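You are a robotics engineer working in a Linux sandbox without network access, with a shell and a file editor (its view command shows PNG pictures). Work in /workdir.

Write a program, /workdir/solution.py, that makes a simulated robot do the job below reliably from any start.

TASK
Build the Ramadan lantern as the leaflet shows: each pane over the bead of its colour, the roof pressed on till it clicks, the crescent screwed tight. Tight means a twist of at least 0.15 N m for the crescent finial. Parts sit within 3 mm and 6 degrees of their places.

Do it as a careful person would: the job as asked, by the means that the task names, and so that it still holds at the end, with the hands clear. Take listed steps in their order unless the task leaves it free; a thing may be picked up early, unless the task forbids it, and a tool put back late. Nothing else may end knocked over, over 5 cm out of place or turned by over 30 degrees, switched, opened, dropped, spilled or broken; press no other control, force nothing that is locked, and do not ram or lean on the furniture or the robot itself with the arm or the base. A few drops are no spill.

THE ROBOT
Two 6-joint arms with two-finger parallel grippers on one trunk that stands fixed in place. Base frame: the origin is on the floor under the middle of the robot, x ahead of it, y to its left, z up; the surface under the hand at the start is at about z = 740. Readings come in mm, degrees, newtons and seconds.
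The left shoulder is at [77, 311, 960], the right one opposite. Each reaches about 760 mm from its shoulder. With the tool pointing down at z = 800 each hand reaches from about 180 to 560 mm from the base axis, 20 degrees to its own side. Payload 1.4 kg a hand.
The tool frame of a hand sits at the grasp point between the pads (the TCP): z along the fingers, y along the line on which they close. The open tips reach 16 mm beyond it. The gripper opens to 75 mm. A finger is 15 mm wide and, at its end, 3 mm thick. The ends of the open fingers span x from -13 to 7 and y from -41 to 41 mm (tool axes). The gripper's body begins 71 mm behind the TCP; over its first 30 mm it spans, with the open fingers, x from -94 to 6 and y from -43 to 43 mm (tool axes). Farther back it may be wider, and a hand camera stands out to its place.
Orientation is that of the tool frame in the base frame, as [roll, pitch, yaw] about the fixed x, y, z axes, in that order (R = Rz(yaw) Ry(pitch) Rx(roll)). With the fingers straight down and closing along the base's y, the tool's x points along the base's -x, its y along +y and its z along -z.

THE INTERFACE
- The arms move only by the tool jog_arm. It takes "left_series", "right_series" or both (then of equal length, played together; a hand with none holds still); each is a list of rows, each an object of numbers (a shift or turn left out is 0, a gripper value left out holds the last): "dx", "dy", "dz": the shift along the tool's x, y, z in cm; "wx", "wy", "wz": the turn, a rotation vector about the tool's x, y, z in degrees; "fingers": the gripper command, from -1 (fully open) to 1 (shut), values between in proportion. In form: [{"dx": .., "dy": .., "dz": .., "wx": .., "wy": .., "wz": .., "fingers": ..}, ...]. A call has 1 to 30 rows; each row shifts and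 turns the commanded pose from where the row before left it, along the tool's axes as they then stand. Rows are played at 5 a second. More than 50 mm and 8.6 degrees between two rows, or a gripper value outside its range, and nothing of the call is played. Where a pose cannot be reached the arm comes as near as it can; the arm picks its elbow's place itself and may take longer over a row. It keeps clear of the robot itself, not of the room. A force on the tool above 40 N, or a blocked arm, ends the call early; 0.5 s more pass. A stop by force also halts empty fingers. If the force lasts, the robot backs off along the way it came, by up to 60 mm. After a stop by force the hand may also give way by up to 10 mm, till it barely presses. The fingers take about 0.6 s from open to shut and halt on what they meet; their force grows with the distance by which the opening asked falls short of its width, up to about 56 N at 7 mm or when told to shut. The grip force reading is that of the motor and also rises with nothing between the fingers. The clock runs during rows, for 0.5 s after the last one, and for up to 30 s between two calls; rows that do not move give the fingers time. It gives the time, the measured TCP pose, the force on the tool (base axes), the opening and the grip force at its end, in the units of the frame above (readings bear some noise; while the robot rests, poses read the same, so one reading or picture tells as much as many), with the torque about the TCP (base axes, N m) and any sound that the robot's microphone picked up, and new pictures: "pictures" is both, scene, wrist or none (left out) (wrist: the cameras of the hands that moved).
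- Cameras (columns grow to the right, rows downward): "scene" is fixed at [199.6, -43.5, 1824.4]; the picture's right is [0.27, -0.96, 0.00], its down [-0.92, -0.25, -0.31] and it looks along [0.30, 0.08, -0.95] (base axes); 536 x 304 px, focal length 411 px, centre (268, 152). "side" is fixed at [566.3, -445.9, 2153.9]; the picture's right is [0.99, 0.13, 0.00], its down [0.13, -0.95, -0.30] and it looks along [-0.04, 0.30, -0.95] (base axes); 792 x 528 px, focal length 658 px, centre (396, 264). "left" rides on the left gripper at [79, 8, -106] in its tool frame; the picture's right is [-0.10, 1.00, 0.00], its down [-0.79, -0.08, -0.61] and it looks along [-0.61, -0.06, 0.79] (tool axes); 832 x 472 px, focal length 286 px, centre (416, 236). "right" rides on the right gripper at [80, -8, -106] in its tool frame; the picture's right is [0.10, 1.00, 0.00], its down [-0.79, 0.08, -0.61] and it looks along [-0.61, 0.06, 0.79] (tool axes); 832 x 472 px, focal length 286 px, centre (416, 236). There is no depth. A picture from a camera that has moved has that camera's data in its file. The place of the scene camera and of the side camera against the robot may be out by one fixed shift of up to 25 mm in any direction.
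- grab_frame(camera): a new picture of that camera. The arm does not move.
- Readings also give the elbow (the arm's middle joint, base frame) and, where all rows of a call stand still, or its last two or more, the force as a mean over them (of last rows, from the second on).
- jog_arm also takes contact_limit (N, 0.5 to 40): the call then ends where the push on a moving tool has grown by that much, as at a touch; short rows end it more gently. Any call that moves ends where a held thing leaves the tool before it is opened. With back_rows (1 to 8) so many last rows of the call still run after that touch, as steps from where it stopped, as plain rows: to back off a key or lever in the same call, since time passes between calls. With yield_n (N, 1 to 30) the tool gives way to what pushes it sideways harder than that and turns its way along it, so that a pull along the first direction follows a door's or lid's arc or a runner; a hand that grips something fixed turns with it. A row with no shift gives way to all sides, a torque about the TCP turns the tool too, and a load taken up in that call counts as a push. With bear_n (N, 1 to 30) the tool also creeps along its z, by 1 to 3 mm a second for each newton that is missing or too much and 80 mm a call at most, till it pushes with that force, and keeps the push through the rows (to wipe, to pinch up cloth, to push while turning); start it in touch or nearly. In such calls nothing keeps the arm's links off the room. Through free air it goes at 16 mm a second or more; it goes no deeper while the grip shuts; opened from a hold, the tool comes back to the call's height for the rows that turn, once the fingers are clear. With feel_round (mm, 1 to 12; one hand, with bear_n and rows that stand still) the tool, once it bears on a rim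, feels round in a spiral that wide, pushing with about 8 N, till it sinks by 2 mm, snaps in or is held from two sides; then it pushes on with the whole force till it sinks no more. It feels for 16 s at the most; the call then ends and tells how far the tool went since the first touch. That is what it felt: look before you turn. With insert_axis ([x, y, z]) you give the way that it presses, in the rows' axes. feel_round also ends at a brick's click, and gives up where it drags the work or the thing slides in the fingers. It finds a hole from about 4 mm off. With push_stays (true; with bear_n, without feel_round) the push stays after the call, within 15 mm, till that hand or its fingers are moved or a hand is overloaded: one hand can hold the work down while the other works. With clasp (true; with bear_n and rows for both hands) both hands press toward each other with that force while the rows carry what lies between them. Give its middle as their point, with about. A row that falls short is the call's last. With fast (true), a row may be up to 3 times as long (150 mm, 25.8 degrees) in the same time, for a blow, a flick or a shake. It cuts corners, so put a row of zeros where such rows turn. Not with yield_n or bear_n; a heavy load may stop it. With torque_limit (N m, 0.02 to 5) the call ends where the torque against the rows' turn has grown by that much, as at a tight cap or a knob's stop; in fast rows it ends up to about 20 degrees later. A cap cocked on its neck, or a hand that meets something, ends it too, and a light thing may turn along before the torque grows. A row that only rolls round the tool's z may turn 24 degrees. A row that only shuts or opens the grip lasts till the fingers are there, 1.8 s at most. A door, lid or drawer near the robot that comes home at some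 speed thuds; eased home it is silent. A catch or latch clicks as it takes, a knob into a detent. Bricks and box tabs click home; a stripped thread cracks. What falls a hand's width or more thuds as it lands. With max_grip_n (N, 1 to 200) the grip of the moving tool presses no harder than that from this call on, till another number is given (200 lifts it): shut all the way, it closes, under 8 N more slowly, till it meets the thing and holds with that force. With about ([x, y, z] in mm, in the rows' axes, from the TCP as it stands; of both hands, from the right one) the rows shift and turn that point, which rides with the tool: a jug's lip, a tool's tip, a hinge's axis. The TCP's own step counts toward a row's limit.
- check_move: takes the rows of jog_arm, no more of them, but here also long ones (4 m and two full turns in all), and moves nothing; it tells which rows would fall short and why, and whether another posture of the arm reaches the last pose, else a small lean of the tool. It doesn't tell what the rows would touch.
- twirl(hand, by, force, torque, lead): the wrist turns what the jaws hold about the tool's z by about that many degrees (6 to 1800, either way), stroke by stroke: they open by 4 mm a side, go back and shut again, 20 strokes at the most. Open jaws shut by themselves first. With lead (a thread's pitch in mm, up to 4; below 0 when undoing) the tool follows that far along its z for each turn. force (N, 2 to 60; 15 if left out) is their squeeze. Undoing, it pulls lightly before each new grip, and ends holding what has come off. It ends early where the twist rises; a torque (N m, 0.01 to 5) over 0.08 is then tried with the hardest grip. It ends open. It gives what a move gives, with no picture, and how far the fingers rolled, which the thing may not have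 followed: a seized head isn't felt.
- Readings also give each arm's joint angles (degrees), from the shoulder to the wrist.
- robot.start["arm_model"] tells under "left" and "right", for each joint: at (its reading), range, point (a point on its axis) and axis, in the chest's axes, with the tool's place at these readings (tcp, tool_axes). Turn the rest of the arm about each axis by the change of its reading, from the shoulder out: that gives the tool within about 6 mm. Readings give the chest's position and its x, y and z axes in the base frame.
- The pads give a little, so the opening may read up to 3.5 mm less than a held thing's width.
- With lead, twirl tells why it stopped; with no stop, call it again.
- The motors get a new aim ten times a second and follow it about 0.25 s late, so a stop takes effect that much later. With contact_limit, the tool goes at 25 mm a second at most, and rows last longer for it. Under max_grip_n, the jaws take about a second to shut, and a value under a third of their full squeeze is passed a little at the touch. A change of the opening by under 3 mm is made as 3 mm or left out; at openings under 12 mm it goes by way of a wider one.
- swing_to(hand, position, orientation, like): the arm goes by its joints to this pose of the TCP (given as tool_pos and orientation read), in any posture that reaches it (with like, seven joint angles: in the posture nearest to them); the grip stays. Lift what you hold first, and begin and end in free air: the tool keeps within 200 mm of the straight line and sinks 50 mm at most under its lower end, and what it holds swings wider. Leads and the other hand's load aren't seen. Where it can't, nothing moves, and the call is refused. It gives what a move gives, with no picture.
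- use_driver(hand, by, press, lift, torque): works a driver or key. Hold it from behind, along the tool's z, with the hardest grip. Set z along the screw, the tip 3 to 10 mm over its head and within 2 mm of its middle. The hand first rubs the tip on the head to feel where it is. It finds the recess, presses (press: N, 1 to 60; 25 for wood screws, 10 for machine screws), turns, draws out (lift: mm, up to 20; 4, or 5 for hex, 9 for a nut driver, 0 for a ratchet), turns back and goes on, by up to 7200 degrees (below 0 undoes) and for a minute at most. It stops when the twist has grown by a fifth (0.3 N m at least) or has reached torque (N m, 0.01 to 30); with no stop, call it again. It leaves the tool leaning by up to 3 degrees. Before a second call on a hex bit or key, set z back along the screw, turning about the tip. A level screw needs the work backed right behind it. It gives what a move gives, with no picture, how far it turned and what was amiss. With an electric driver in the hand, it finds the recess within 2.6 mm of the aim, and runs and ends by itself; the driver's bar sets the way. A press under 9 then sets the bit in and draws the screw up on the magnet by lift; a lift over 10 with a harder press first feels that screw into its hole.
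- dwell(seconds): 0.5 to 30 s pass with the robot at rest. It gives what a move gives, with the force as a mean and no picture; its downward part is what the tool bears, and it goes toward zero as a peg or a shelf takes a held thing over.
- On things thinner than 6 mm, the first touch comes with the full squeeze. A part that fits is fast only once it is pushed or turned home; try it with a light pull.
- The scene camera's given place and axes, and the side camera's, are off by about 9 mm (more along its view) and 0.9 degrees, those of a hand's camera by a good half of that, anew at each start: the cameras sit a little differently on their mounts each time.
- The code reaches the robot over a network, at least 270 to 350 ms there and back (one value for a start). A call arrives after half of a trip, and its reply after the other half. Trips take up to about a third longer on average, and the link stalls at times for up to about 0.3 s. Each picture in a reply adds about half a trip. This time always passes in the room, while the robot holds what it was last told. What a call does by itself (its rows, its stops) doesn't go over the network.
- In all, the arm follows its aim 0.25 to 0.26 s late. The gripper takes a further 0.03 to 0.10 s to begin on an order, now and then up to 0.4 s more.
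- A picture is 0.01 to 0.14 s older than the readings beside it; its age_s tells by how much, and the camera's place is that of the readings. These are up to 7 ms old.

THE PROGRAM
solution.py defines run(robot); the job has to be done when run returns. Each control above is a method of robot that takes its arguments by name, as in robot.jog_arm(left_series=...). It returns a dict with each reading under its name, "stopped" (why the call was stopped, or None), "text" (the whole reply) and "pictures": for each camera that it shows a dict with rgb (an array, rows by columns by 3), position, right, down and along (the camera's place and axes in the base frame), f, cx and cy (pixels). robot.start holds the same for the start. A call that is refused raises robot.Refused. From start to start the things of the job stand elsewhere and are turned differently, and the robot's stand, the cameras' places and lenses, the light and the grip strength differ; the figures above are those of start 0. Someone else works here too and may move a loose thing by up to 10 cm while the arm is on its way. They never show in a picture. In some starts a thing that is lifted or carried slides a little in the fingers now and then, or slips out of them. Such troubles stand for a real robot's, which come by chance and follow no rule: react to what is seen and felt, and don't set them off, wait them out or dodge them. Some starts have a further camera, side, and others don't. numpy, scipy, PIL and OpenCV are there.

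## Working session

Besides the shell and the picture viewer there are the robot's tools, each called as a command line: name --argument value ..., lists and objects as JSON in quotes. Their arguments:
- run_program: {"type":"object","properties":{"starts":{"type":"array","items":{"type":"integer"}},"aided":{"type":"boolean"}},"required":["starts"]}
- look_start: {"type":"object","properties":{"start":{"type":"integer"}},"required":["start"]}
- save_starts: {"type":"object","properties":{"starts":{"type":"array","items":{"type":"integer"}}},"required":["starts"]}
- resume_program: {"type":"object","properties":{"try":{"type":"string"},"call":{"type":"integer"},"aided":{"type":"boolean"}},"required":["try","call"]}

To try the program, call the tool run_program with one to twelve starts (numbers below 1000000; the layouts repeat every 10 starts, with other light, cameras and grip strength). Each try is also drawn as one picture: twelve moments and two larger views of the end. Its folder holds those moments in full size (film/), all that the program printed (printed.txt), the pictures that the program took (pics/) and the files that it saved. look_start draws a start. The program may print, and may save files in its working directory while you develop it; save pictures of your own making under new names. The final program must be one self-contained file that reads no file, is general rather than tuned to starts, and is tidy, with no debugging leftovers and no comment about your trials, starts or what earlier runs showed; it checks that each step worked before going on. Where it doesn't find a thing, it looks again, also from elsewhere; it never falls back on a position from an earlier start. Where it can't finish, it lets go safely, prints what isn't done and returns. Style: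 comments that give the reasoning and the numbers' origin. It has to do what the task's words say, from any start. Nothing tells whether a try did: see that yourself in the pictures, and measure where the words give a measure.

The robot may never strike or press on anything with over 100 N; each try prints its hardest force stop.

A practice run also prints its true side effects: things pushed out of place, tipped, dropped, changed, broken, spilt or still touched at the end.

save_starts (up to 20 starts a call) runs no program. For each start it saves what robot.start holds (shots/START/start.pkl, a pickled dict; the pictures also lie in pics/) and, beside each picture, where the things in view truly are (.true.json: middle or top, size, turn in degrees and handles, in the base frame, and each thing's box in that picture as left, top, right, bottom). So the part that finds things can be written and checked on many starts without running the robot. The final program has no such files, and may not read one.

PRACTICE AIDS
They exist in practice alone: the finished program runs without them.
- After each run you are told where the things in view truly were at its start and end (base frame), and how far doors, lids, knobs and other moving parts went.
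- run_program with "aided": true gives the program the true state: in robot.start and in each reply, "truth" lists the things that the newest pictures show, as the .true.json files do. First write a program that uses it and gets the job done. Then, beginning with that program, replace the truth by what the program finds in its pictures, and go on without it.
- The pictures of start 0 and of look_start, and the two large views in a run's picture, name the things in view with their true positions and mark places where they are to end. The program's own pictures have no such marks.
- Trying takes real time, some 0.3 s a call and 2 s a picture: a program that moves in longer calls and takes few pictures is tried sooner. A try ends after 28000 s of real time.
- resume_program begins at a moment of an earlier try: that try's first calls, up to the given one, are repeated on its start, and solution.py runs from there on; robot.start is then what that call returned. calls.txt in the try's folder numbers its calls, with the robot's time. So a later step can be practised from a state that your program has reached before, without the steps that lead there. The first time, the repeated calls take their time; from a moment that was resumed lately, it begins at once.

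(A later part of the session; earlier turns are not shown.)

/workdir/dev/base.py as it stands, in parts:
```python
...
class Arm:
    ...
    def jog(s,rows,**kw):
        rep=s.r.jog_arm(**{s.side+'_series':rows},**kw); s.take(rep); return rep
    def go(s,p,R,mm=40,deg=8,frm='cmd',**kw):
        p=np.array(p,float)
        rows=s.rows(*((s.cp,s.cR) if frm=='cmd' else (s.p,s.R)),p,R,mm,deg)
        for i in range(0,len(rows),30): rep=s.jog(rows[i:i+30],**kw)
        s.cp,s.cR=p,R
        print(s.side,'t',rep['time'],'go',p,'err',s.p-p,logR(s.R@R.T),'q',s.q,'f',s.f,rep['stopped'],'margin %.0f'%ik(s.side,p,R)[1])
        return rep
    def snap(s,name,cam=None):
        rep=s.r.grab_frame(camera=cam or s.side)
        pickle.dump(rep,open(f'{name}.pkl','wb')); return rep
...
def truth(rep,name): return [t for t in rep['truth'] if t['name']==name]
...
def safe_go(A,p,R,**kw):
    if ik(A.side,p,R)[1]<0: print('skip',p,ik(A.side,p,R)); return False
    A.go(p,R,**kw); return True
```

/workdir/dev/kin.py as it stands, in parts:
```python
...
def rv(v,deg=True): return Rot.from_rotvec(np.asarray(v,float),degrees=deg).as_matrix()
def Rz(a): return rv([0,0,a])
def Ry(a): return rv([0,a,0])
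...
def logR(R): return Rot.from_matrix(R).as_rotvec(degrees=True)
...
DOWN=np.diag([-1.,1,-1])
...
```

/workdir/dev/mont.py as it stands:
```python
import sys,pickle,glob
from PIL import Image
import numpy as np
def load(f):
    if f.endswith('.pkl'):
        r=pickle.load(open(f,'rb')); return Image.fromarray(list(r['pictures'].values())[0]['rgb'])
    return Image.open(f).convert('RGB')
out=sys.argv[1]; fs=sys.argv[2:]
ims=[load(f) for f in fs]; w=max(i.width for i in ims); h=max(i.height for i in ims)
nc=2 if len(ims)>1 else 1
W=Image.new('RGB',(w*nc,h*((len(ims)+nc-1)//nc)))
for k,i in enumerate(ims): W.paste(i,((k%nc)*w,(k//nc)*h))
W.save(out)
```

View /workdir/pics/m.png

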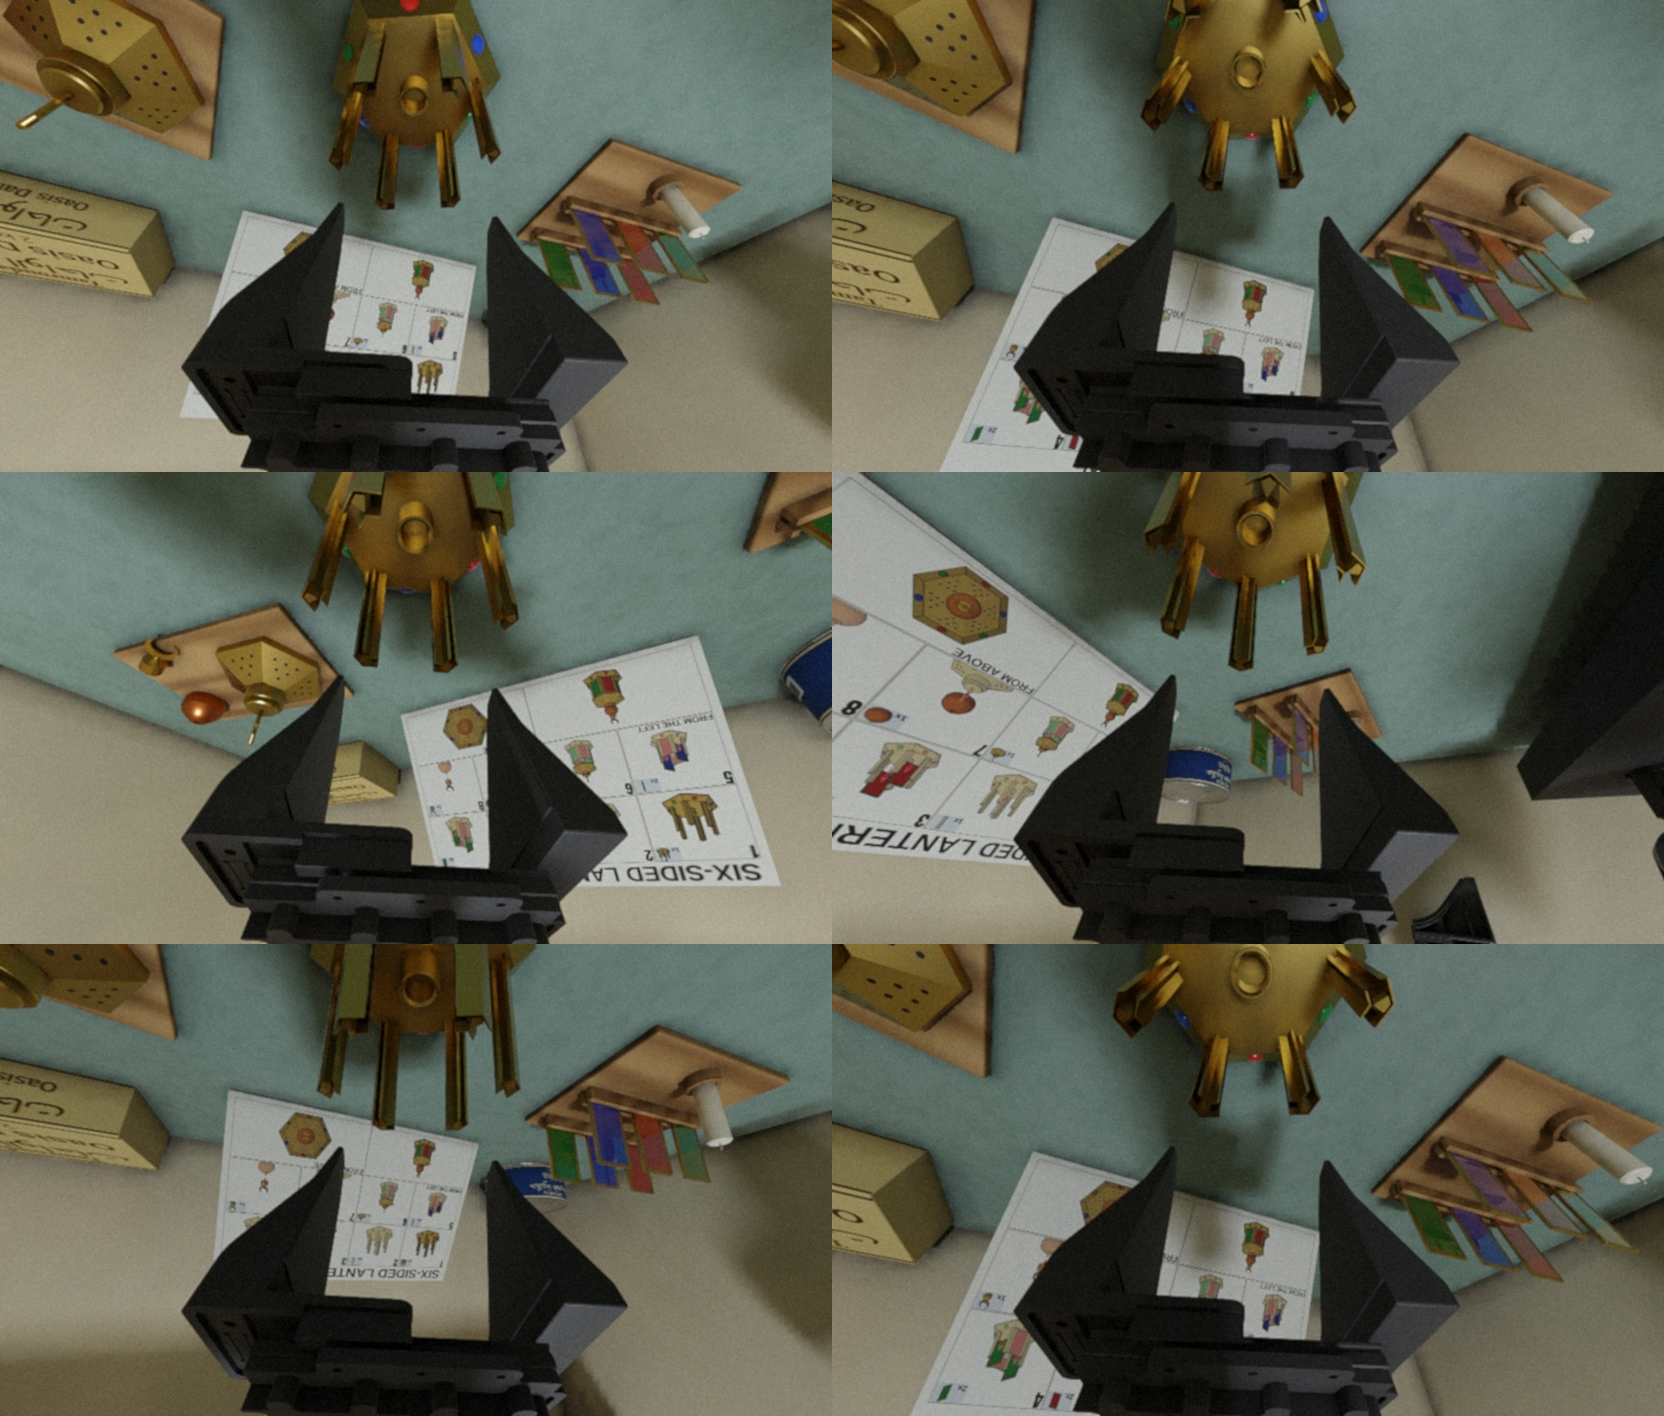

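View /workdir/pics/m2.png

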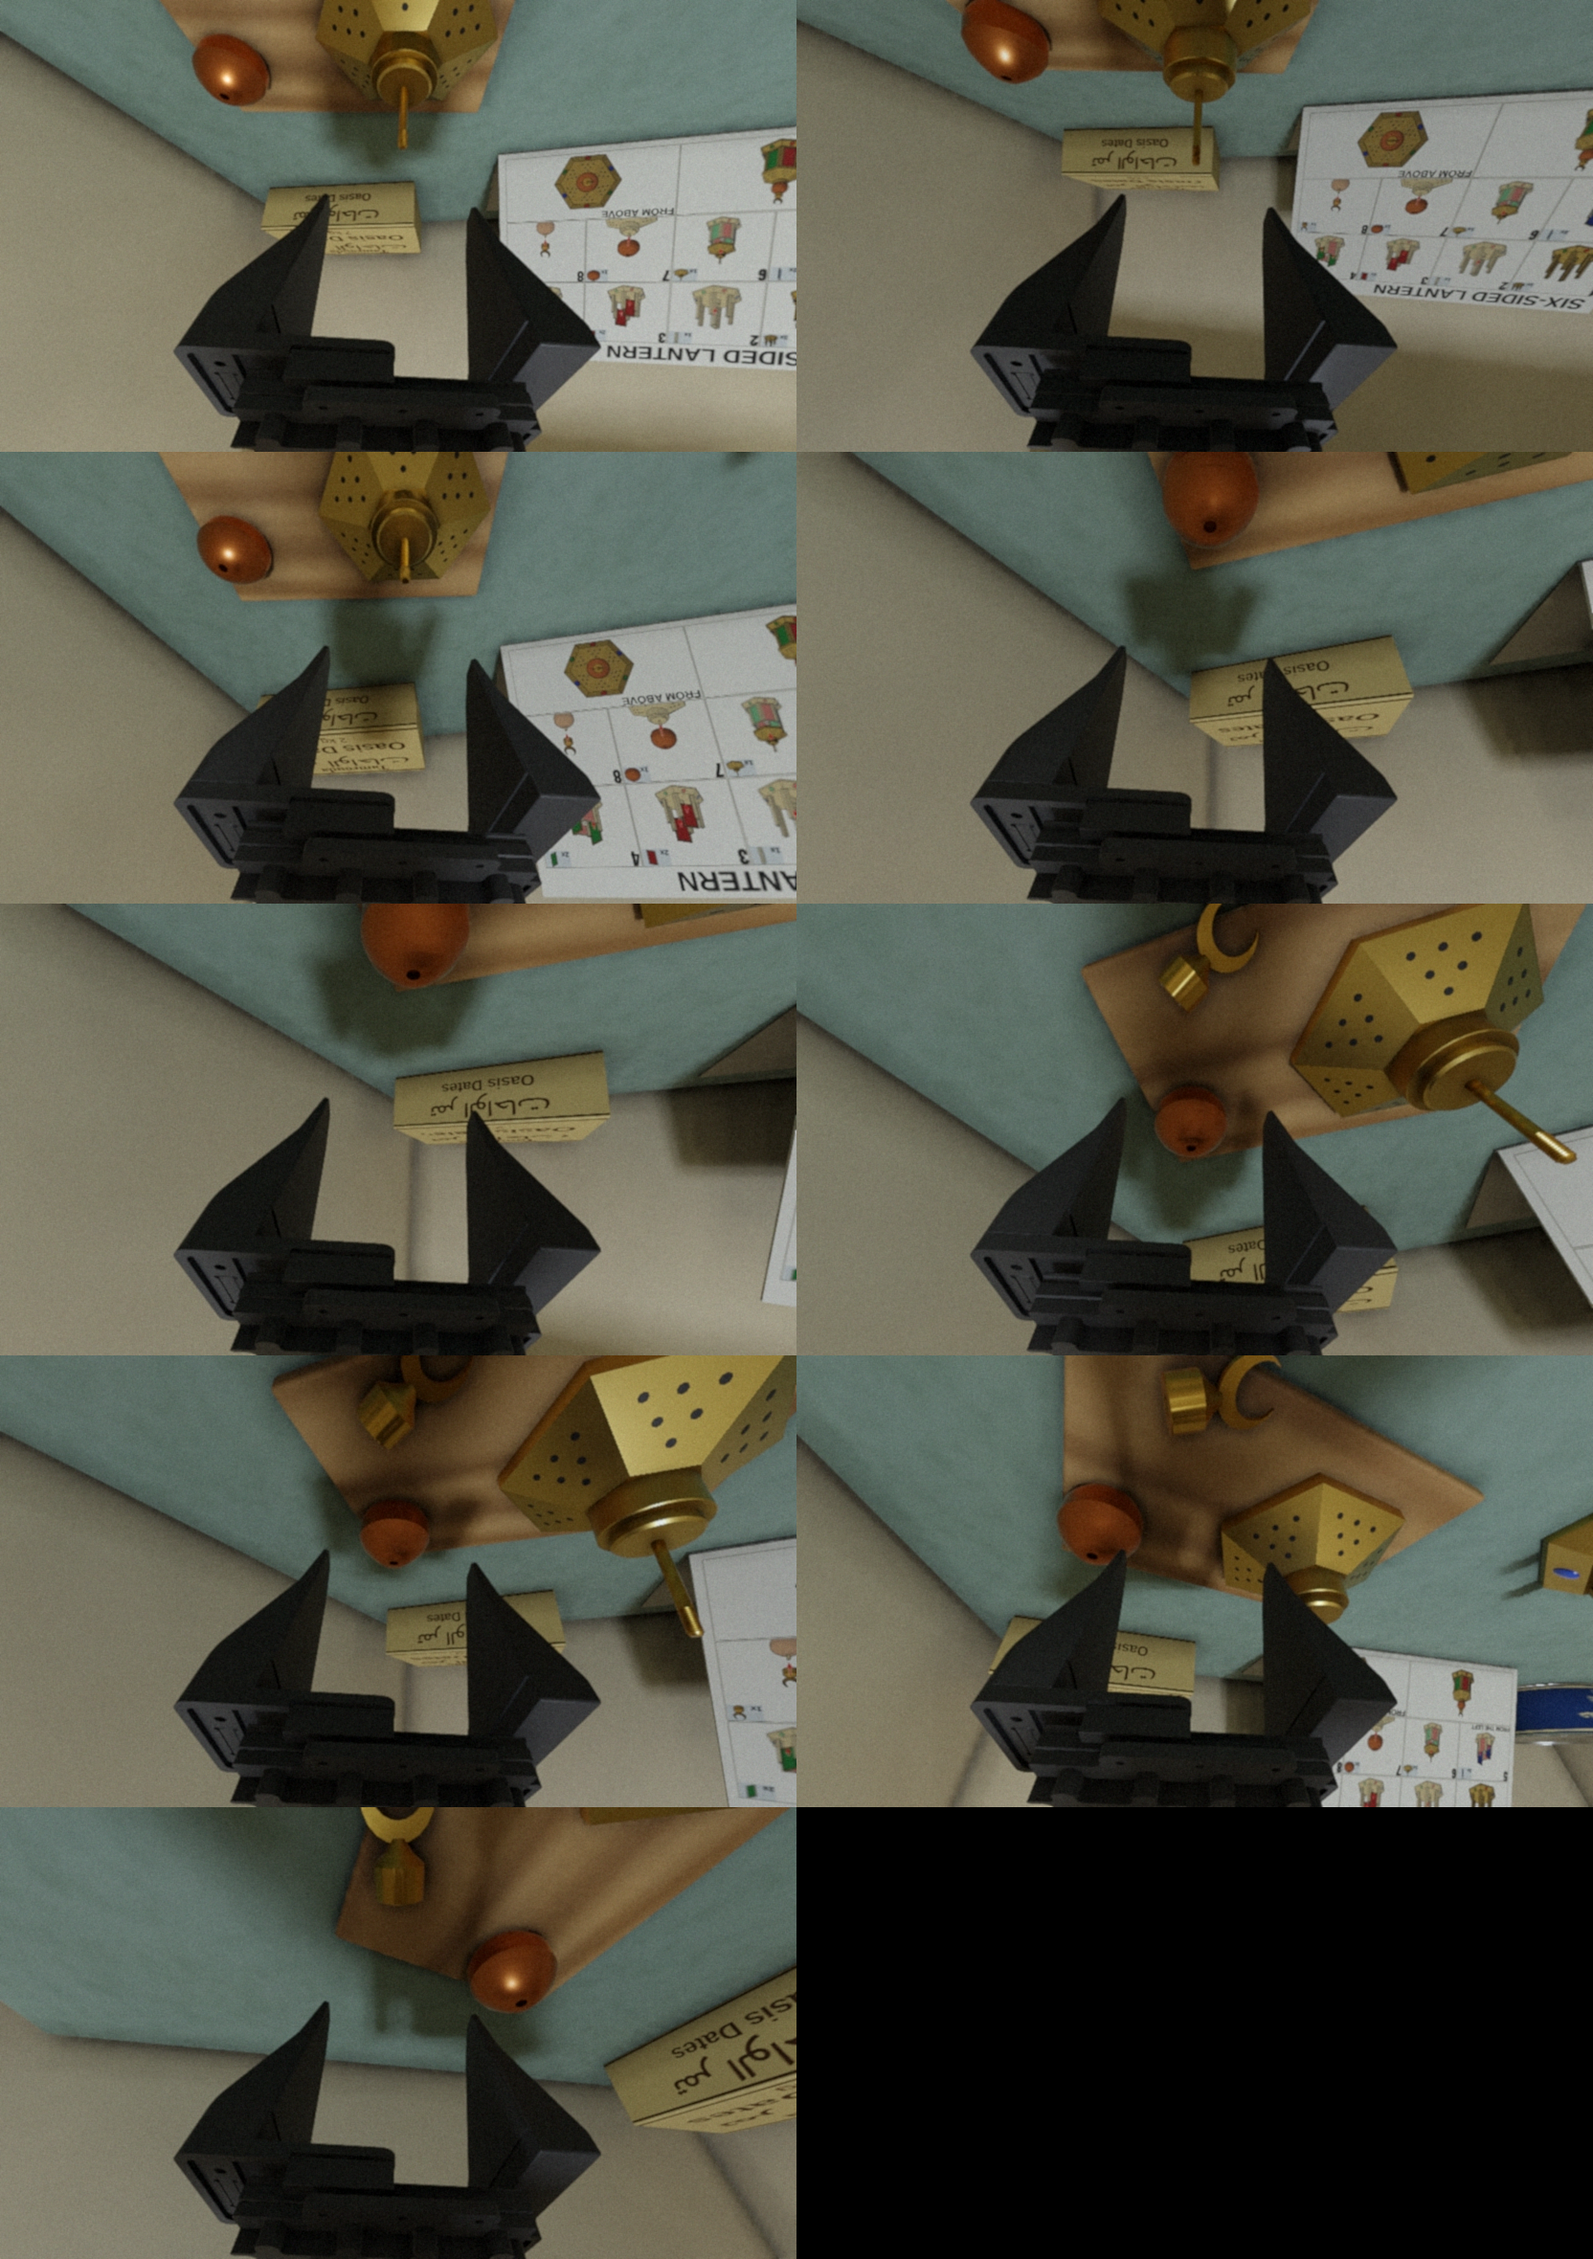

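View /workdir/pics/m3.png

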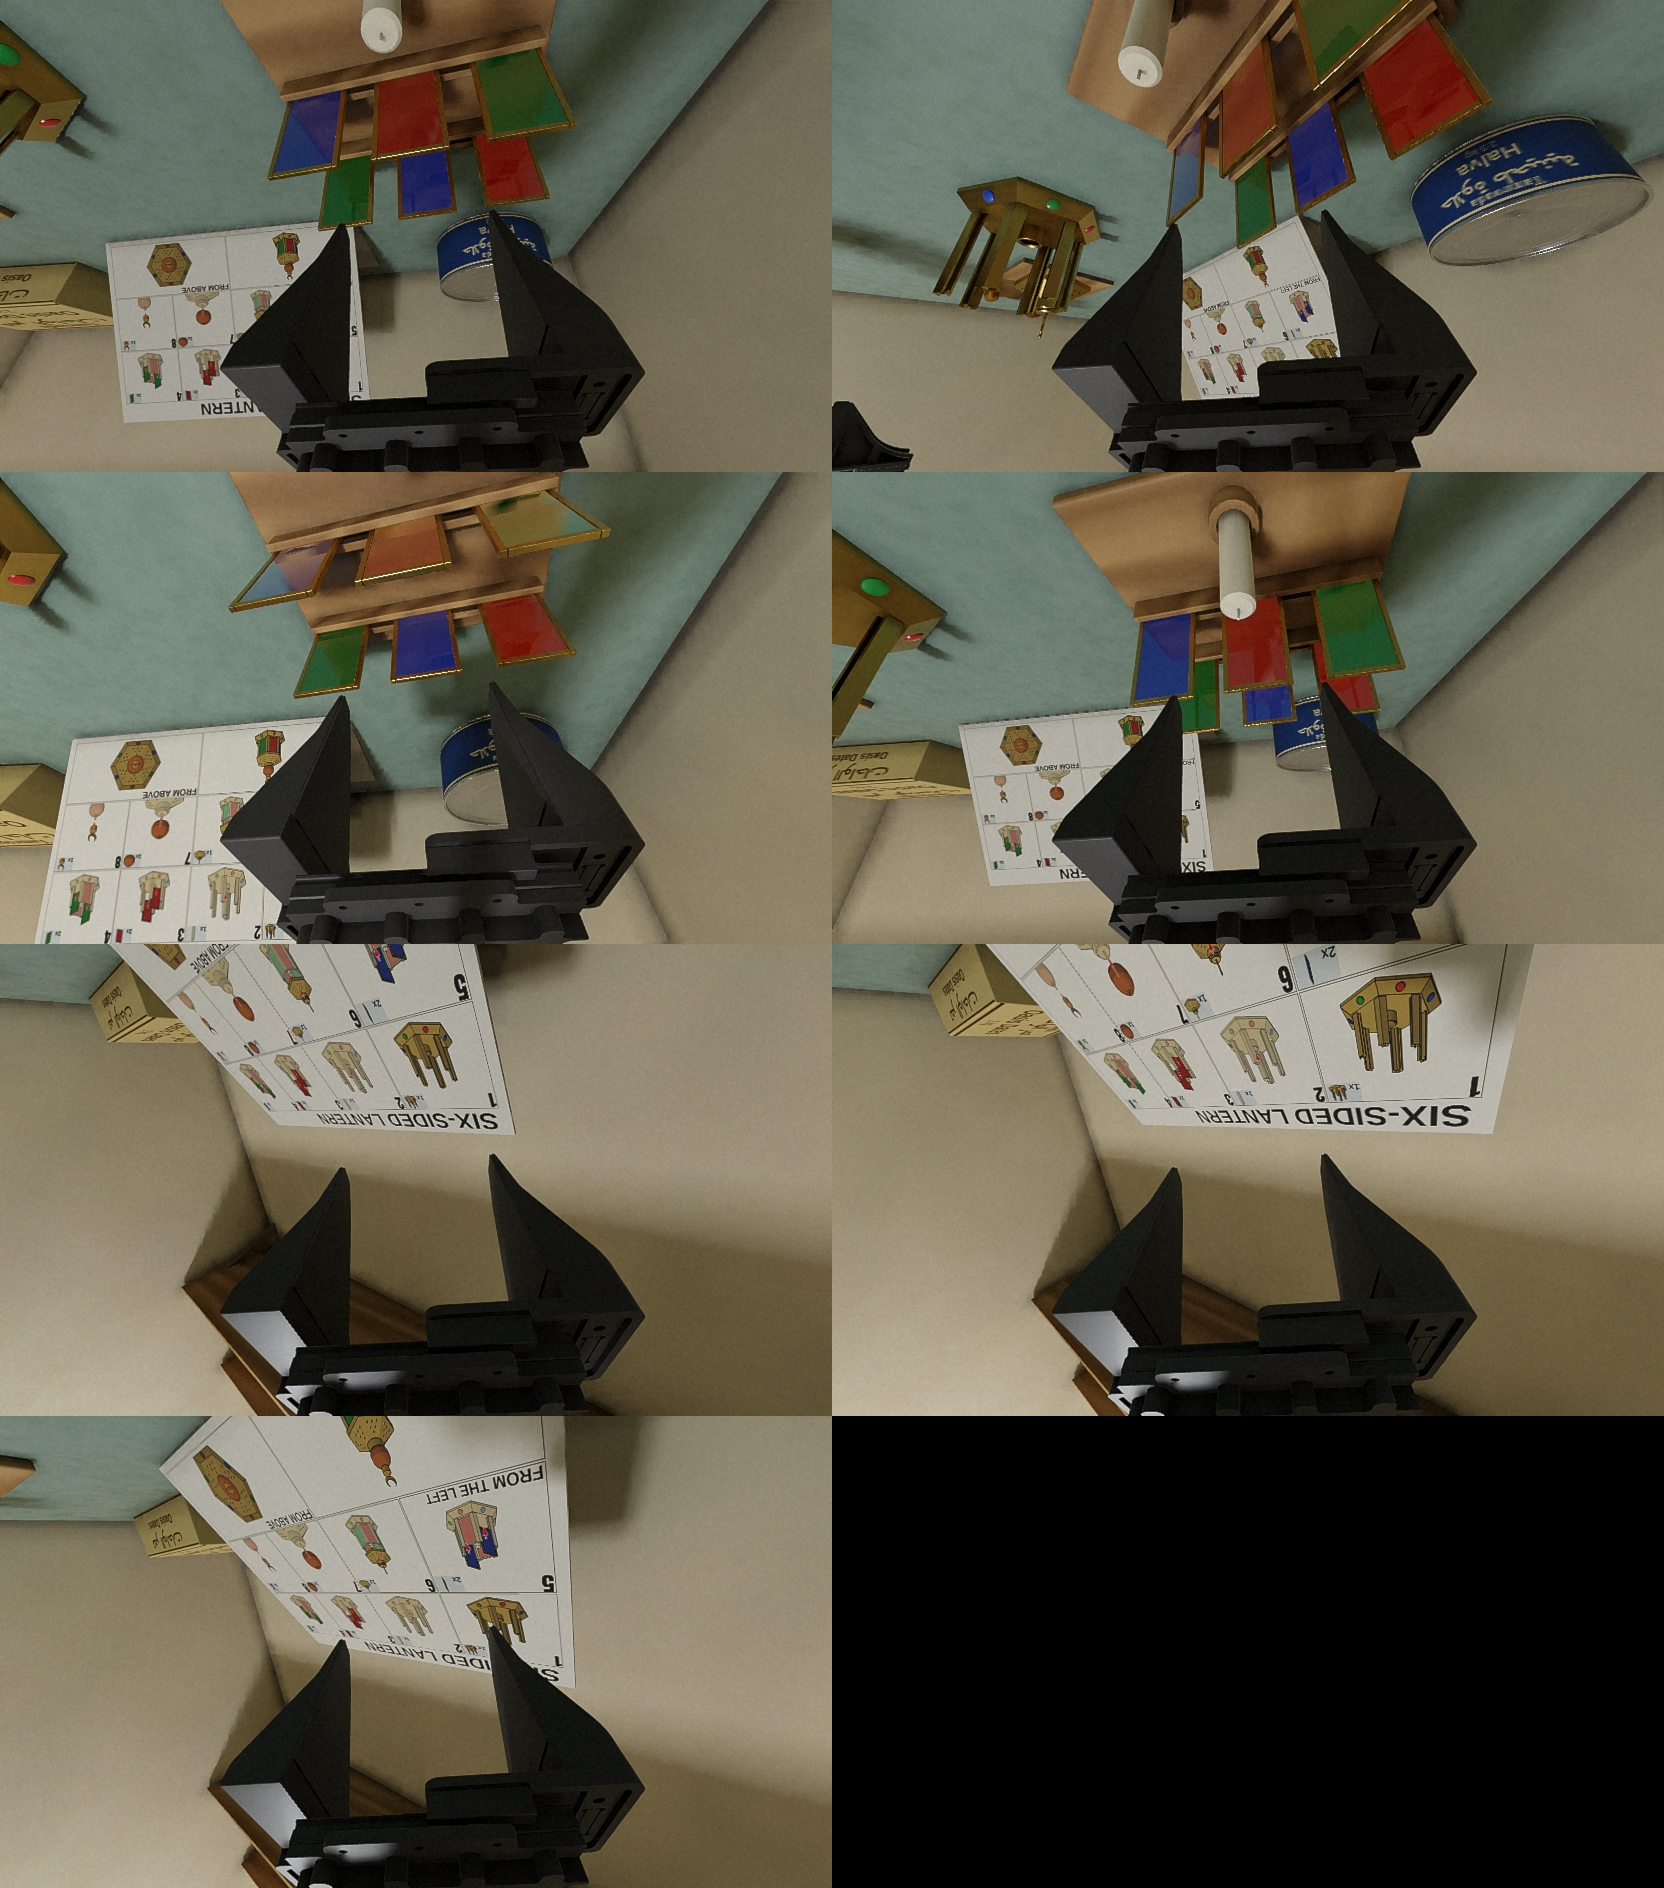

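save_starts --starts '[27,37,47,57,67,77,87,97,28,38,48,58]'

```text
shots/27: start.pkl, pics/000_scene.true.json, pics/000_right.true.json, pics/000_left.true.json, pics/000_side.true.json
shots/37: start.pkl, pics/000_scene.true.json, pics/000_right.true.json, pics/000_left.true.json, pics/000_side.true.json
shots/47: start.pkl, pics/000_scene.true.json, pics/000_right.true.json, pics/000_left.true.json, pics/000_side.true.json
shots/57: start.pkl, pics/000_scene.true.json, pics/000_right.true.json, pics/000_left.true.json, pics/000_side.true.json
shots/67: start.pkl, pics/000_scene.true.json, pics/000_right.true.json, pics/000_left.true.json, pics/000_side.true.json
shots/77: start.pkl, pics/000_scene.true.json, pics/000_right.true.json, pics/000_left.true.json, pics/000_side.true.json
shots/87: start.pkl, pics/000_scene.true.json, pics/000_right.true.json, pics/000_left.true.json, pics/000_side.true.json
shots/97: start.pkl, pics/000_scene.true.json, pics/000_right.true.json, pics/000_left.true.json, pics/000_side.true.json
shots/28: start.pkl, pics/000_scene.true.json, pics/000_right.true.json, pics/000_left.true.json, pics/000_side.true.json
shots/38: start.pkl, pics/000_scene.true.json, pics/000_right.true.json, pics/000_left.true.json, pics/000_side.true.json
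shots/48: start.pkl, pics/000_scene.true.json, pics/000_right.true.json, pics/000_left.true.json, pics/000_side.true.json
shots/58: start.pkl, pics/000_scene.true.json, pics/000_right.true.json, pics/000_left.true.json, pics/000_side.true.json
```

```bash
cd /workdir; python3 - <<'E'
import pickle,glob,cv2,numpy as np
for d in sorted(glob.glob('shots/*'),key=lambda s:int(s.split('/')[1])):
    st=pickle.load(open(d+'/start.pkl','rb')); o=[]
    for c in ('left','right'):
        g=st['pictures'][c]['rgb'].astype(np.float32).mean(2)
        gx=np.hypot(cv2.Sobel(g,cv2.CV_32F,1,0,ksize=1),cv2.Sobel(g,cv2.CV_32F,0,1,ksize=1))
        gb=cv2.GaussianBlur(g,(0,0),1.5); gy=np.hypot(cv2.Sobel(gb,cv2.CV_32F,1,0,ksize=1),cv2.Sobel(gb,cv2.CV_32F,0,1,ksize=1))
        o.append('%s sharp %.2f noise %.1f mean %.0f'%(c,np.percentile(gx,99.7)/np.percentile(gy,99.7),np.median(abs(g-gb))*1.48,g.mean()))
    print(d,o,list(st['pictures']))
E
```

```text
shots/0 ['left sharp 2.35 noise 0.8 mean 87', 'right sharp 1.52 noise 1.5 mean 88'] ['scene', 'right', 'left', 'side']
shots/1 ['left sharp 2.66 noise 0.7 mean 83', 'right sharp 2.19 noise 1.3 mean 82'] ['scene', 'right', 'left', 'side']
shots/2 ['left sharp 3.18 noise 1.1 mean 95', 'right sharp 2.51 noise 1.4 mean 83'] ['scene', 'right', 'left', 'side']
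shots/3 ['left sharp 2.83 noise 1.0 mean 89', 'right sharp 2.45 noise 2.0 mean 92'] ['scene', 'right', 'left', 'side']
shots/4 ['left sharp 2.09 noise 1.3 mean 93', 'right sharp 2.46 noise 0.8 mean 90'] ['scene', 'right', 'left', 'side']
shots/5 ['left sharp 2.27 noise 1.0 mean 88', 'right sharp 2.43 noise 0.8 mean 92'] ['scene', 'right', 'left', 'side']
shots/6 ['left sharp 2.21 noise 1.1 mean 105', 'right sharp 1.71 noise 1.4 mean 96'] ['scene', 'right', 'left', 'side']
shots/7 ['left sharp 2.57 noise 2.0 mean 92', 'right sharp 1.64 noise 2.4 mean 87'] ['scene', 'right', 'left', 'side']
shots/8 ['left sharp 1.61 noise 1.1 mean 91', 'right sharp 2.13 noise 2.2 mean 92'] ['scene', 'right', 'left', 'side']
shots/9 ['left sharp 1.85 noise 1.3 mean 80', 'right sharp 2.15 noise 2.3 mean 93'] ['scene', 'right', 'left', 'side']
shots/10 ['left sharp 2.78 noise 1.1 mean 87', 'right sharp 3.24 noise 1.8 mean 97'] ['scene', 'right', 'left', 'side']
shots/11 ['left sharp 2.31 noise 0.8 mean 98', 'right sharp 2.07 noise 0.8 mean 89'] ['scene', 'right', 'left', 'side']
shots/12 ['left sharp 2.34 noise 0.9 mean 94', 'right sharp 1.81 noise 0.8 mean 99'] ['scene', 'right', 'left', 'side']
shots/13 ['left sharp 2.27 noise 2.4 mean 85', 'right sharp 2.00 noise 1.9 mean 86'] ['scene', 'right', 'left', 'side']
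shots/14 ['left sharp 1.65 noise 1.7 mean 86', 'right sharp 2.93 noise 1.9 mean 80'] ['scene', 'right', 'left', 'side']
shots/15 ['left sharp 2.48 noise 1.1 mean 80', 'right sharp 1.89 noise 1.8 mean 98'] ['scene', 'right', 'left', 'side']
shots/16 ['left sharp 1.83 noise 2.0 mean 88', 'right sharp 2.86 noise 1.2 mean 96'] ['scene', 'right', 'left', 'side']
shots/17 ['left sharp 3.04 noise 2.2 mean 89', 'right sharp 2.17 noise 0.8 mean 93'] ['scene', 'right', 'left', 'side']
shots/18 ['left sharp 3.40 noise 1.0 mean 77', 'right sharp 2.08 noise 1.1 mean 81'] ['scene', 'right', 'left', 'side']
shots/19 ['left sharp 2.59 noise 2.3 mean 93', 'right sharp 2.54 noise 1.4 mean 73'] ['scene', 'right', 'left', 'side']
shots/27 ['left sharp 2.47 noise 0.9 mean 100', 'right sharp 2.57 noise 1.1 mean 100'] ['scene', 'right', 'left', 'side']
shots/28 ['left sharp 1.94 noise 0.8 mean 90', 'right sharp 2.87 noise 1.9 mean 81'] ['scene', 'right', 'left', 'side']
shots/37 ['left sharp 1.91 noise 0.8 mean 97', 'right sharp 1.91 noise 1.0 mean 84'] ['scene', 'right', 'left', 'side']
shots/38 ['left sharp 2.68 noise 2.0 mean 98', 'right sharp 1.92 noise 0.9 mean 85'] ['scene', 'right', 'left', 'side']
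shots/47 ['left sharp 2.38 noise 2.3 mean 91', 'right sharp 2.25 noise 1.6 mean 90'] ['scene', 'right', 'left', 'side']
shots/48 ['left sharp 2.09 noise 0.8 mean 98', 'right sharp 1.51 noise 0.8 mean 85'] ['scene', 'right', 'left', 'side']
shots/57 ['left sharp 1.83 noise 0.7 mean 89', 'right sharp 2.46 noise 2.4 mean 82'] ['scene', 'right', 'left', 'side']
shots/58 ['left sharp 2.44 noise 0.9 mean 108', 'right sharp 2.21 noise 1.0 mean 89'] ['scene', 'right', 'left', 'side']
shots/67 ['left sharp 2.31 noise 1.8 mean 90', 'right sharp 1.70 noise 0.9 mean 99'] ['scene', 'right', 'left', 'side']
shots/77 ['left sharp 1.72 noise 1.5 mean 103', 'right sharp 3.31 noise 1.6 mean 90'] ['scene', 'right', 'left', 'side']
shots/87 ['left sharp 2.61 noise 1.1 mean 92', 'right sharp 2.28 noise 2.1 mean 86'] ['scene', 'right', 'left', 'side']
shots/97 ['left sharp 1.80 noise 1.0 mean 87', 'right sharp 2.07 noise 1.9 mean 85'] ['scene', 'right', 'left', 'side']
```

```bash
cd /workdir/dev && cat >> base.py <<'E'
def settle(A,p,R,n=3,**kw):
    """iterate the command till the reading is at p,R"""
    p=np.array(p,float); A.go(p,R,**kw)
    for i in range(n):
        e=p-A.p; w=logR(R@A.R.T)
        if np.linalg.norm(e)<1.5: break
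        A.go(A.cp+0.8*e,rv(0.8*w)@A.cR)
E
cat > ex3.py <<'E'
def run(robot):
    L,Rr=Arm(robot,'left'),Arm(robot,'right')
    F=np.array([420,-155,0.])
    k=0
    for az,pitch,r,z in [(22,180,85,890),(22,180,90,850),(52,180,90,850),(-8,180,90,850),(-38,180,90,850),(-68,180,90,850),(-68,190,85,880),(22,190,75,870),(22,160,40,900),(22,140,20,900),(22,120,0,900)]:
        p=F+Rz(az)@[r,0,z]; R=Rz(az)@Ry(pitch)
        if safe_go(Rr,p,R): Rr.snap(f'frame{k}')
        k+=1
    Rr.go([330,-190,900],Rz(22)@Ry(130))
    for az,pitch,r,z in [(22,140,-110,820),(22,125,-110,850)]:
        p=F+Rz(az)@[r,0,z]; R=Rz(az)@Ry(pitch)
        if safe_go(Rr,p,R): Rr.snap(f'frame{k}')
        k+=1
    # does the frame slide?
    R=Rz(22)@DOWN
    Rr.go(F+Rz(22)@[-110,0,850],R)
    Rr.jog([{'fingers':1}])
    settle(Rr,F+Rz(22)@[-105,0,772],R)
    Rr.snap('push0')
    for i in range(6):
        Rr.go(Rr.cp+Rz(22)@[10,0,0],Rr.cR,mm=5)
        print(truth(Rr.snap('push1'),'lantern frame'))
    Rr.go(Rr.cp+Rz(22)@[-30,0,0],Rr.cR)
    Rr.go(Rr.cp+[0,0,150],Rr.cR)
E
cat kin.py base.py ex3.py > ../solution.py
```

```text
(no output)
```

run_program --starts '[27]' --aided true

```text
start 27: the program ran to its end; ended at 47 s after 42 calls; force stops 2, the hardest at 50 N; side effects: none; picture: runs/006_start27/film.png
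truly, at the start (base frame, mm): lantern frame middle [420.0, -155.0, 804.0], turned 116.0 degrees; tall wax candle middle [412.0, 203.0, 795.0], turned -86.0 degrees; red pane middle [477.0, 208.0, 803.0], turned -86.0 degrees; green pane middle [472.0, 284.0, 803.0], turned -86.0 degrees; blue pane middle [483.0, 132.0, 803.0], turned -86.0 degrees; red pane middle [545.0, 289.0, 803.0], turned -86.0 degrees; green pane middle [555.0, 137.0, 803.0], turned -86.0 degrees; blue pane middle [550.0, 213.0, 803.0], turned -86.0 degrees; copper dome middle [504.0, -575.0, 773.0], turned 171.0 degrees; lantern roof middle [505.0, -422.0, 808.0], turned -101.0 degrees; crescent finial middle [410.0, -515.0, 761.0], turned -166.0 degrees; pane board middle [482.0, 208.0, 756.0], turned -86.0 degrees; roof board middle [496.0, -473.0, 746.0], turned -101.0 degrees
truly, at the end (base frame, mm): lantern frame middle [337.0, -178.0, 804.0], turned 113.0 degrees; tall wax candle middle [412.0, 203.0, 795.0], turned -86.0 degrees; red pane middle [477.0, 208.0, 803.0], turned -86.0 degrees; green pane middle [472.0, 284.0, 803.0], turned -86.0 degrees; blue pane middle [483.0, 132.0, 803.0], turned -86.0 degrees; red pane middle [545.0, 289.0, 803.0], turned -86.0 degrees; green pane middle [555.0, 137.0, 803.0], turned -86.0 degrees; blue pane middle [550.0, 213.0, 803.0], turned -86.0 degrees; copper dome middle [504.0, -575.0, 773.0], turned 171.0 degrees; lantern roof middle [505.0, -422.0, 808.0], turned -101.0 degrees; crescent finial middle [410.0, -515.0, 761.0], turned -166.0 degrees; pane board middle [482.0, 208.0, 756.0], turned -86.0 degrees; roof board middle [496.0, -473.0, 746.0], turned -101.0 degrees
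ped in row 1 (right hand): the force on the tool passed its limit at 50 N (the readings are from after the stop); the commanded pose is now the measured one margin 55
right t 32.7 go [ 326.1 -193.4  653. ] err [ 14.9   7.2 160.5] [-0.9 -5.8  0.6] q [ 22.6  22.3   0.  117.2  35.2  91.    0. ] f [-9.   0.7 22.7] None margin 57
right t 34.6 go [ 335.4 -189.6  653. ] err [ 19.6  12.2 160. ] [ 0.5 -6.7  0.9] q [ 22.6  24.2   0.  114.3  34.9  90.   -0.3] f [-8.3  0.5 22.6] None margin 60
[{'name': 'lantern frame', 'centre': [353.0, -170.0, 821.0], 'size': [173.0, 150.0, 128.0], 'yaw': 113.0, 'tilt': 15, 'foot_top_z': [740.0, 902.0]}]
right t 36.5 go [ 344.7 -185.9  653. ] err [ 12.8   9.5 162.2] [-0.1 -5.   1. ] q [ 22.6  26.    0.  111.3  38.   90.   -0.3] f [-8.4 -0.2 24. ] None margin 63
[{'name': 'lantern frame', 'centre': [356.0, -169.0, 823.0], 'size': [173.0, 150.0, 128.0], 'yaw': 113.0, 'tilt': 17, 'foot_top_z': [740.0, 906.0]}]
right t 38.4 go [ 353.9 -182.1  653. ] err [  6.    7.  163.7] [-0.7 -3.5  1. ] q [ 22.6  27.5   0.  108.6  40.7  90.   -0.3] f [-9.4 -0.3 23.8] None margin 63
[{'name': 'lantern frame', 'centre': [358.0, -168.0, 824.0], 'size': [173.0, 150.0, 128.0], 'yaw': 113.0, 'tilt': 18, 'foot_top_z': [740.0, 909.0]}]
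right t 40.3 go [ 363.2 -178.4  653. ] err [ -0.9   4.1 165.5] [-1.3 -2.   1. ] q [ 22.6  29.2   0.  105.8  43.4  90.   -0.3] f [-10.1  -1.9  23.4] None margin 62
[{'name': 'lantern frame', 'centre': [360.0, -168.0, 826.0], 'size': [173.0, 150.0, 128.0], 'yaw': 113.0, 'tilt': 20, 'foot_top_z': [740.0, 911.0]}]
right t 42.2 go [ 372.5 -174.6  653. ] err [ -7.9   1.1 167. ] [-1.9 -0.6  1.1] q [ 22.6  30.8   0.  103.   46.1  90.   -0.3] f [-10.1  -0.6  22.6] None margin 61
[{'name': 'lantern frame', 'centre': [363.0, -167.0, 827.0], 'size': [173.0, 150.0, 128.0], 'yaw': 113.0, 'tilt': 21, 'foot_top_z': [740.0, 914.0]}]
right t 44.2 go [ 381.7 -170.9  653. ] err [-14.3  -1.7 168.6] [-2.6  0.9  1.1] q [ 22.6  32.6   0.  100.   48.9  90.   -0.3] f [-9.1 -0.6 23.2] None margin 60
[{'name': 'lantern frame', 'centre': [365.0, -166.0, 828.0], 'size': [173.0, 150.0, 128.0], 'yaw': 113.0, 'tilt': 23, 'foot_top_z': [740.0, 917.0]}]
right t 45.7 go [ 353.9 -182.1  653. ] err [  6.8   6.9 164.1] [-0.8 -3.3  1. ] q [ 22.6  27.8   0.  108.   41.1  90.   -0.3] f [-5.6  1.1 23.6] None margin 63
right t 47.3 go [ 353.9 -182.1  803. ] err [ -2.1   4.  121. ] [-1.4 -1.5  0.1] q [22.6 19.3  0.  94.6 65.  89.9  0.5] f [ 0.1  0.5 -1.5] None margin 47
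```

```bash
cd /workdir; cut -c1-330 runs/006_start27/printed.txt | head -20; python3 dev/mont.py pics/m.png runs/006_start27/frame{0,1,2,3,5,6}.pkl
```

```text
skip [ 498.8 -123.2  890. ] (array([22. , 71.1,  0. , 13.8, 95.1, 90. , -0. ]), -9.674567514120554, 525.8745675141206)
skip [ 503.4 -121.3  850. ] (array([22. , 75.5,  0. , 13.8, 90.8, 90. , -0. ]), -2.9696276355664395, 519.1696276355665)
right t 2.1 go [475.4 -84.1 850. ] err [ 1.3 -0.1  3.8] [ 0.4 -0.3 -0.6] q [ 29.3  63.4   0.   36.6  79.5  89.8 -22.1] f [-1.3 -2.8  0.5] None margin 9
right t 5.2 go [ 509.1 -167.5  850. ] err [-0.5  1.3 -2.4] [-0.1  0.2  0.3] q [14.6 64.2  0.  36.7 79.4 90.  22.2] f [-5.8 -0.8 -0.2] None margin 8
right t 7.5 go [ 490.9 -210.4  850. ] err [-0.2  1.5 -4.9] [-0.1  0.5  0.5] q [ 7.9 50.4  0.  63.2 66.9 90.1 45.4] f [ 1.7  0.9 -0.6] None margin 21
right t 9.6 go [ 453.7 -238.4  850. ] err [-0.   1.3 -3. ] [-0.1  0.8  0.4] q [ 3.1 36.5  0.  87.  57.3 90.1 70.7] f [3.6 0.  0. ] None margin 31
right t 11.3 go [ 451.8 -233.8  880. ] err [-1.3  0.4  0.4] [-0.2 -0.1 -0.1] q [ 0.  36.6  0.  81.2 65.9 81.  67.8] f [-3.   0.3 -0.6] None margin 22
skip [ 489.5 -126.9  870. ] (array([ 22. ,  75.3,   0. ,  13.8, 100.9,  90. ,  -0. ]), -30.320787538523177, 546.5207875385232)
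right t 15.1 go [ 457.1 -140.   900. ] err [ 1.  -1.4 -3.8] [ 0.1  0.9 -0.5] q [21.6 28.2  0.  88.2 44.4 89.7  0.1] f [5.1 1.  0.9] None margin 44
right t 17.0 go [ 438.5 -147.5  900. ] err [ 1.7 -0.2 -1.9] [-0.1  0.6 -0.3] q [ 21.8   9.5   0.  119.9  11.2  89.9   0.2] f [2.5 1.2 0.4] None margin 55
right t 18.9 go [ 420. -155.  900.] err [ 1.5 -0.2 -1. ] [-0.2  0.6 -0.3] q [ 21.9  -1.3   0.  145.8 -23.9  90.1   0.1] f [2.4 0.4 0.1] None margin 29
right t 20.8 go [ 330. -190.  900.] err [5.8 1.  3.1] [ 0.3 -0.8 -0.2] q [ 22.  -24.    0.  154.2  -1.1  90.1   0.1] f [2.7 1.5 0. ] None margin 20
right t 22.2 go [ 318.  -196.2  820. ] err [26.2 10.  22.7] [ 2.3 -5.8 -0.2] q [ 21.8  -7.    0.  156.9 -16.2  90.    0. ] f [-0.7  1.5  6. ] None margin 16
right t 23.9 go [ 318.  -196.2  850. ] err [-1.6 -0.9 -4. ] [-0.4  1.  -0.2] q [ 21.9 -17.5   0.  169.7 -26.2  90.1   0.1] f [ 5.2  1.1 -2.5] None margin 5
right t 26.6 go [ 318.  -196.2  850. ] err [-0.8 -0.8  1.3] [ 0.  -0.5 -0. ] q [ 21.9  17.1   0.  115.2  47.3  90.2  -0.1] f [-4.4 -1.   0.7] None margin 40
right t 29.3 go [ 322.6 -194.3  772. ] err [-1.3 -0.2 51.6] [-0.4 -0.1  0. ] q [ 22.2  21.5   0.  116.3  42.1  90.4   0.3] f [-0.1  0.1  0.8] stopped in row 2 (right hand): the force on the tool passed its limit at 40 N (the readings are from after the stop); the commanded pose is now the measured one margin 56
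right t 30.5 go [ 323.7 -194.2  730.7] err [ 0.8  0.7 88.7] [-0.7 -1.2 -0.1] q [ 22.4  22.1   0.  116.6  40.5  90.8   0.5] f [-9.5 -1.7 28.3] None margin 55
right t 31.7 go [ 322.2 -194.9  692.8] err [ -4.4  -1.3 128.9] [-2.3 -0.4  0.2] q [ 22.6  22.    0.  116.4  42.6  91.3   0.4] f [-2.7 -0.1  6.5] stopped in row 1 (right hand): the force on the tool passed its limit at 50 N (the readings are from after the stop); the commanded pose is now the measured one margin 55
right t 32.7 go [ 326.1 -193.4  653. ] err [ 14.9   7.2 160.5] [-0.9 -5.8  0.6] q [ 22.6  22.3   0.  117.2  35.2  91.    0. ] f [-9.   0.7 22.7] None margin 57
right t 34.6 go [ 335.4 -189.6  653. ] err [ 19.6  12.2 160. ] [ 0.5 -6.7  0.9] q [ 22.6  24.2   0.  114.3  34.9  90.   -0.3] f [-8.3  0.5 22.6] None margin 60Traceback (most recent call last):
  File "/workdir/dev/mont.py", line 9, in <module>
    ims=[load(f) for f in fs]; w=max(i.width for i in ims); h=max(i.height for i in ims)
         ~~~~^^^
  File "/workdir/dev/mont.py", line 6, in load
    r=pickle.load(open(f,'rb')); return Image.fromarray(list(r['pictures'].values())[0]['rgb'])
                  ~~~~^^^^^^^^
FileNotFoundError: [Errno 2] No such file or directory: 'runs/006_start27/frame0.pkl'
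```

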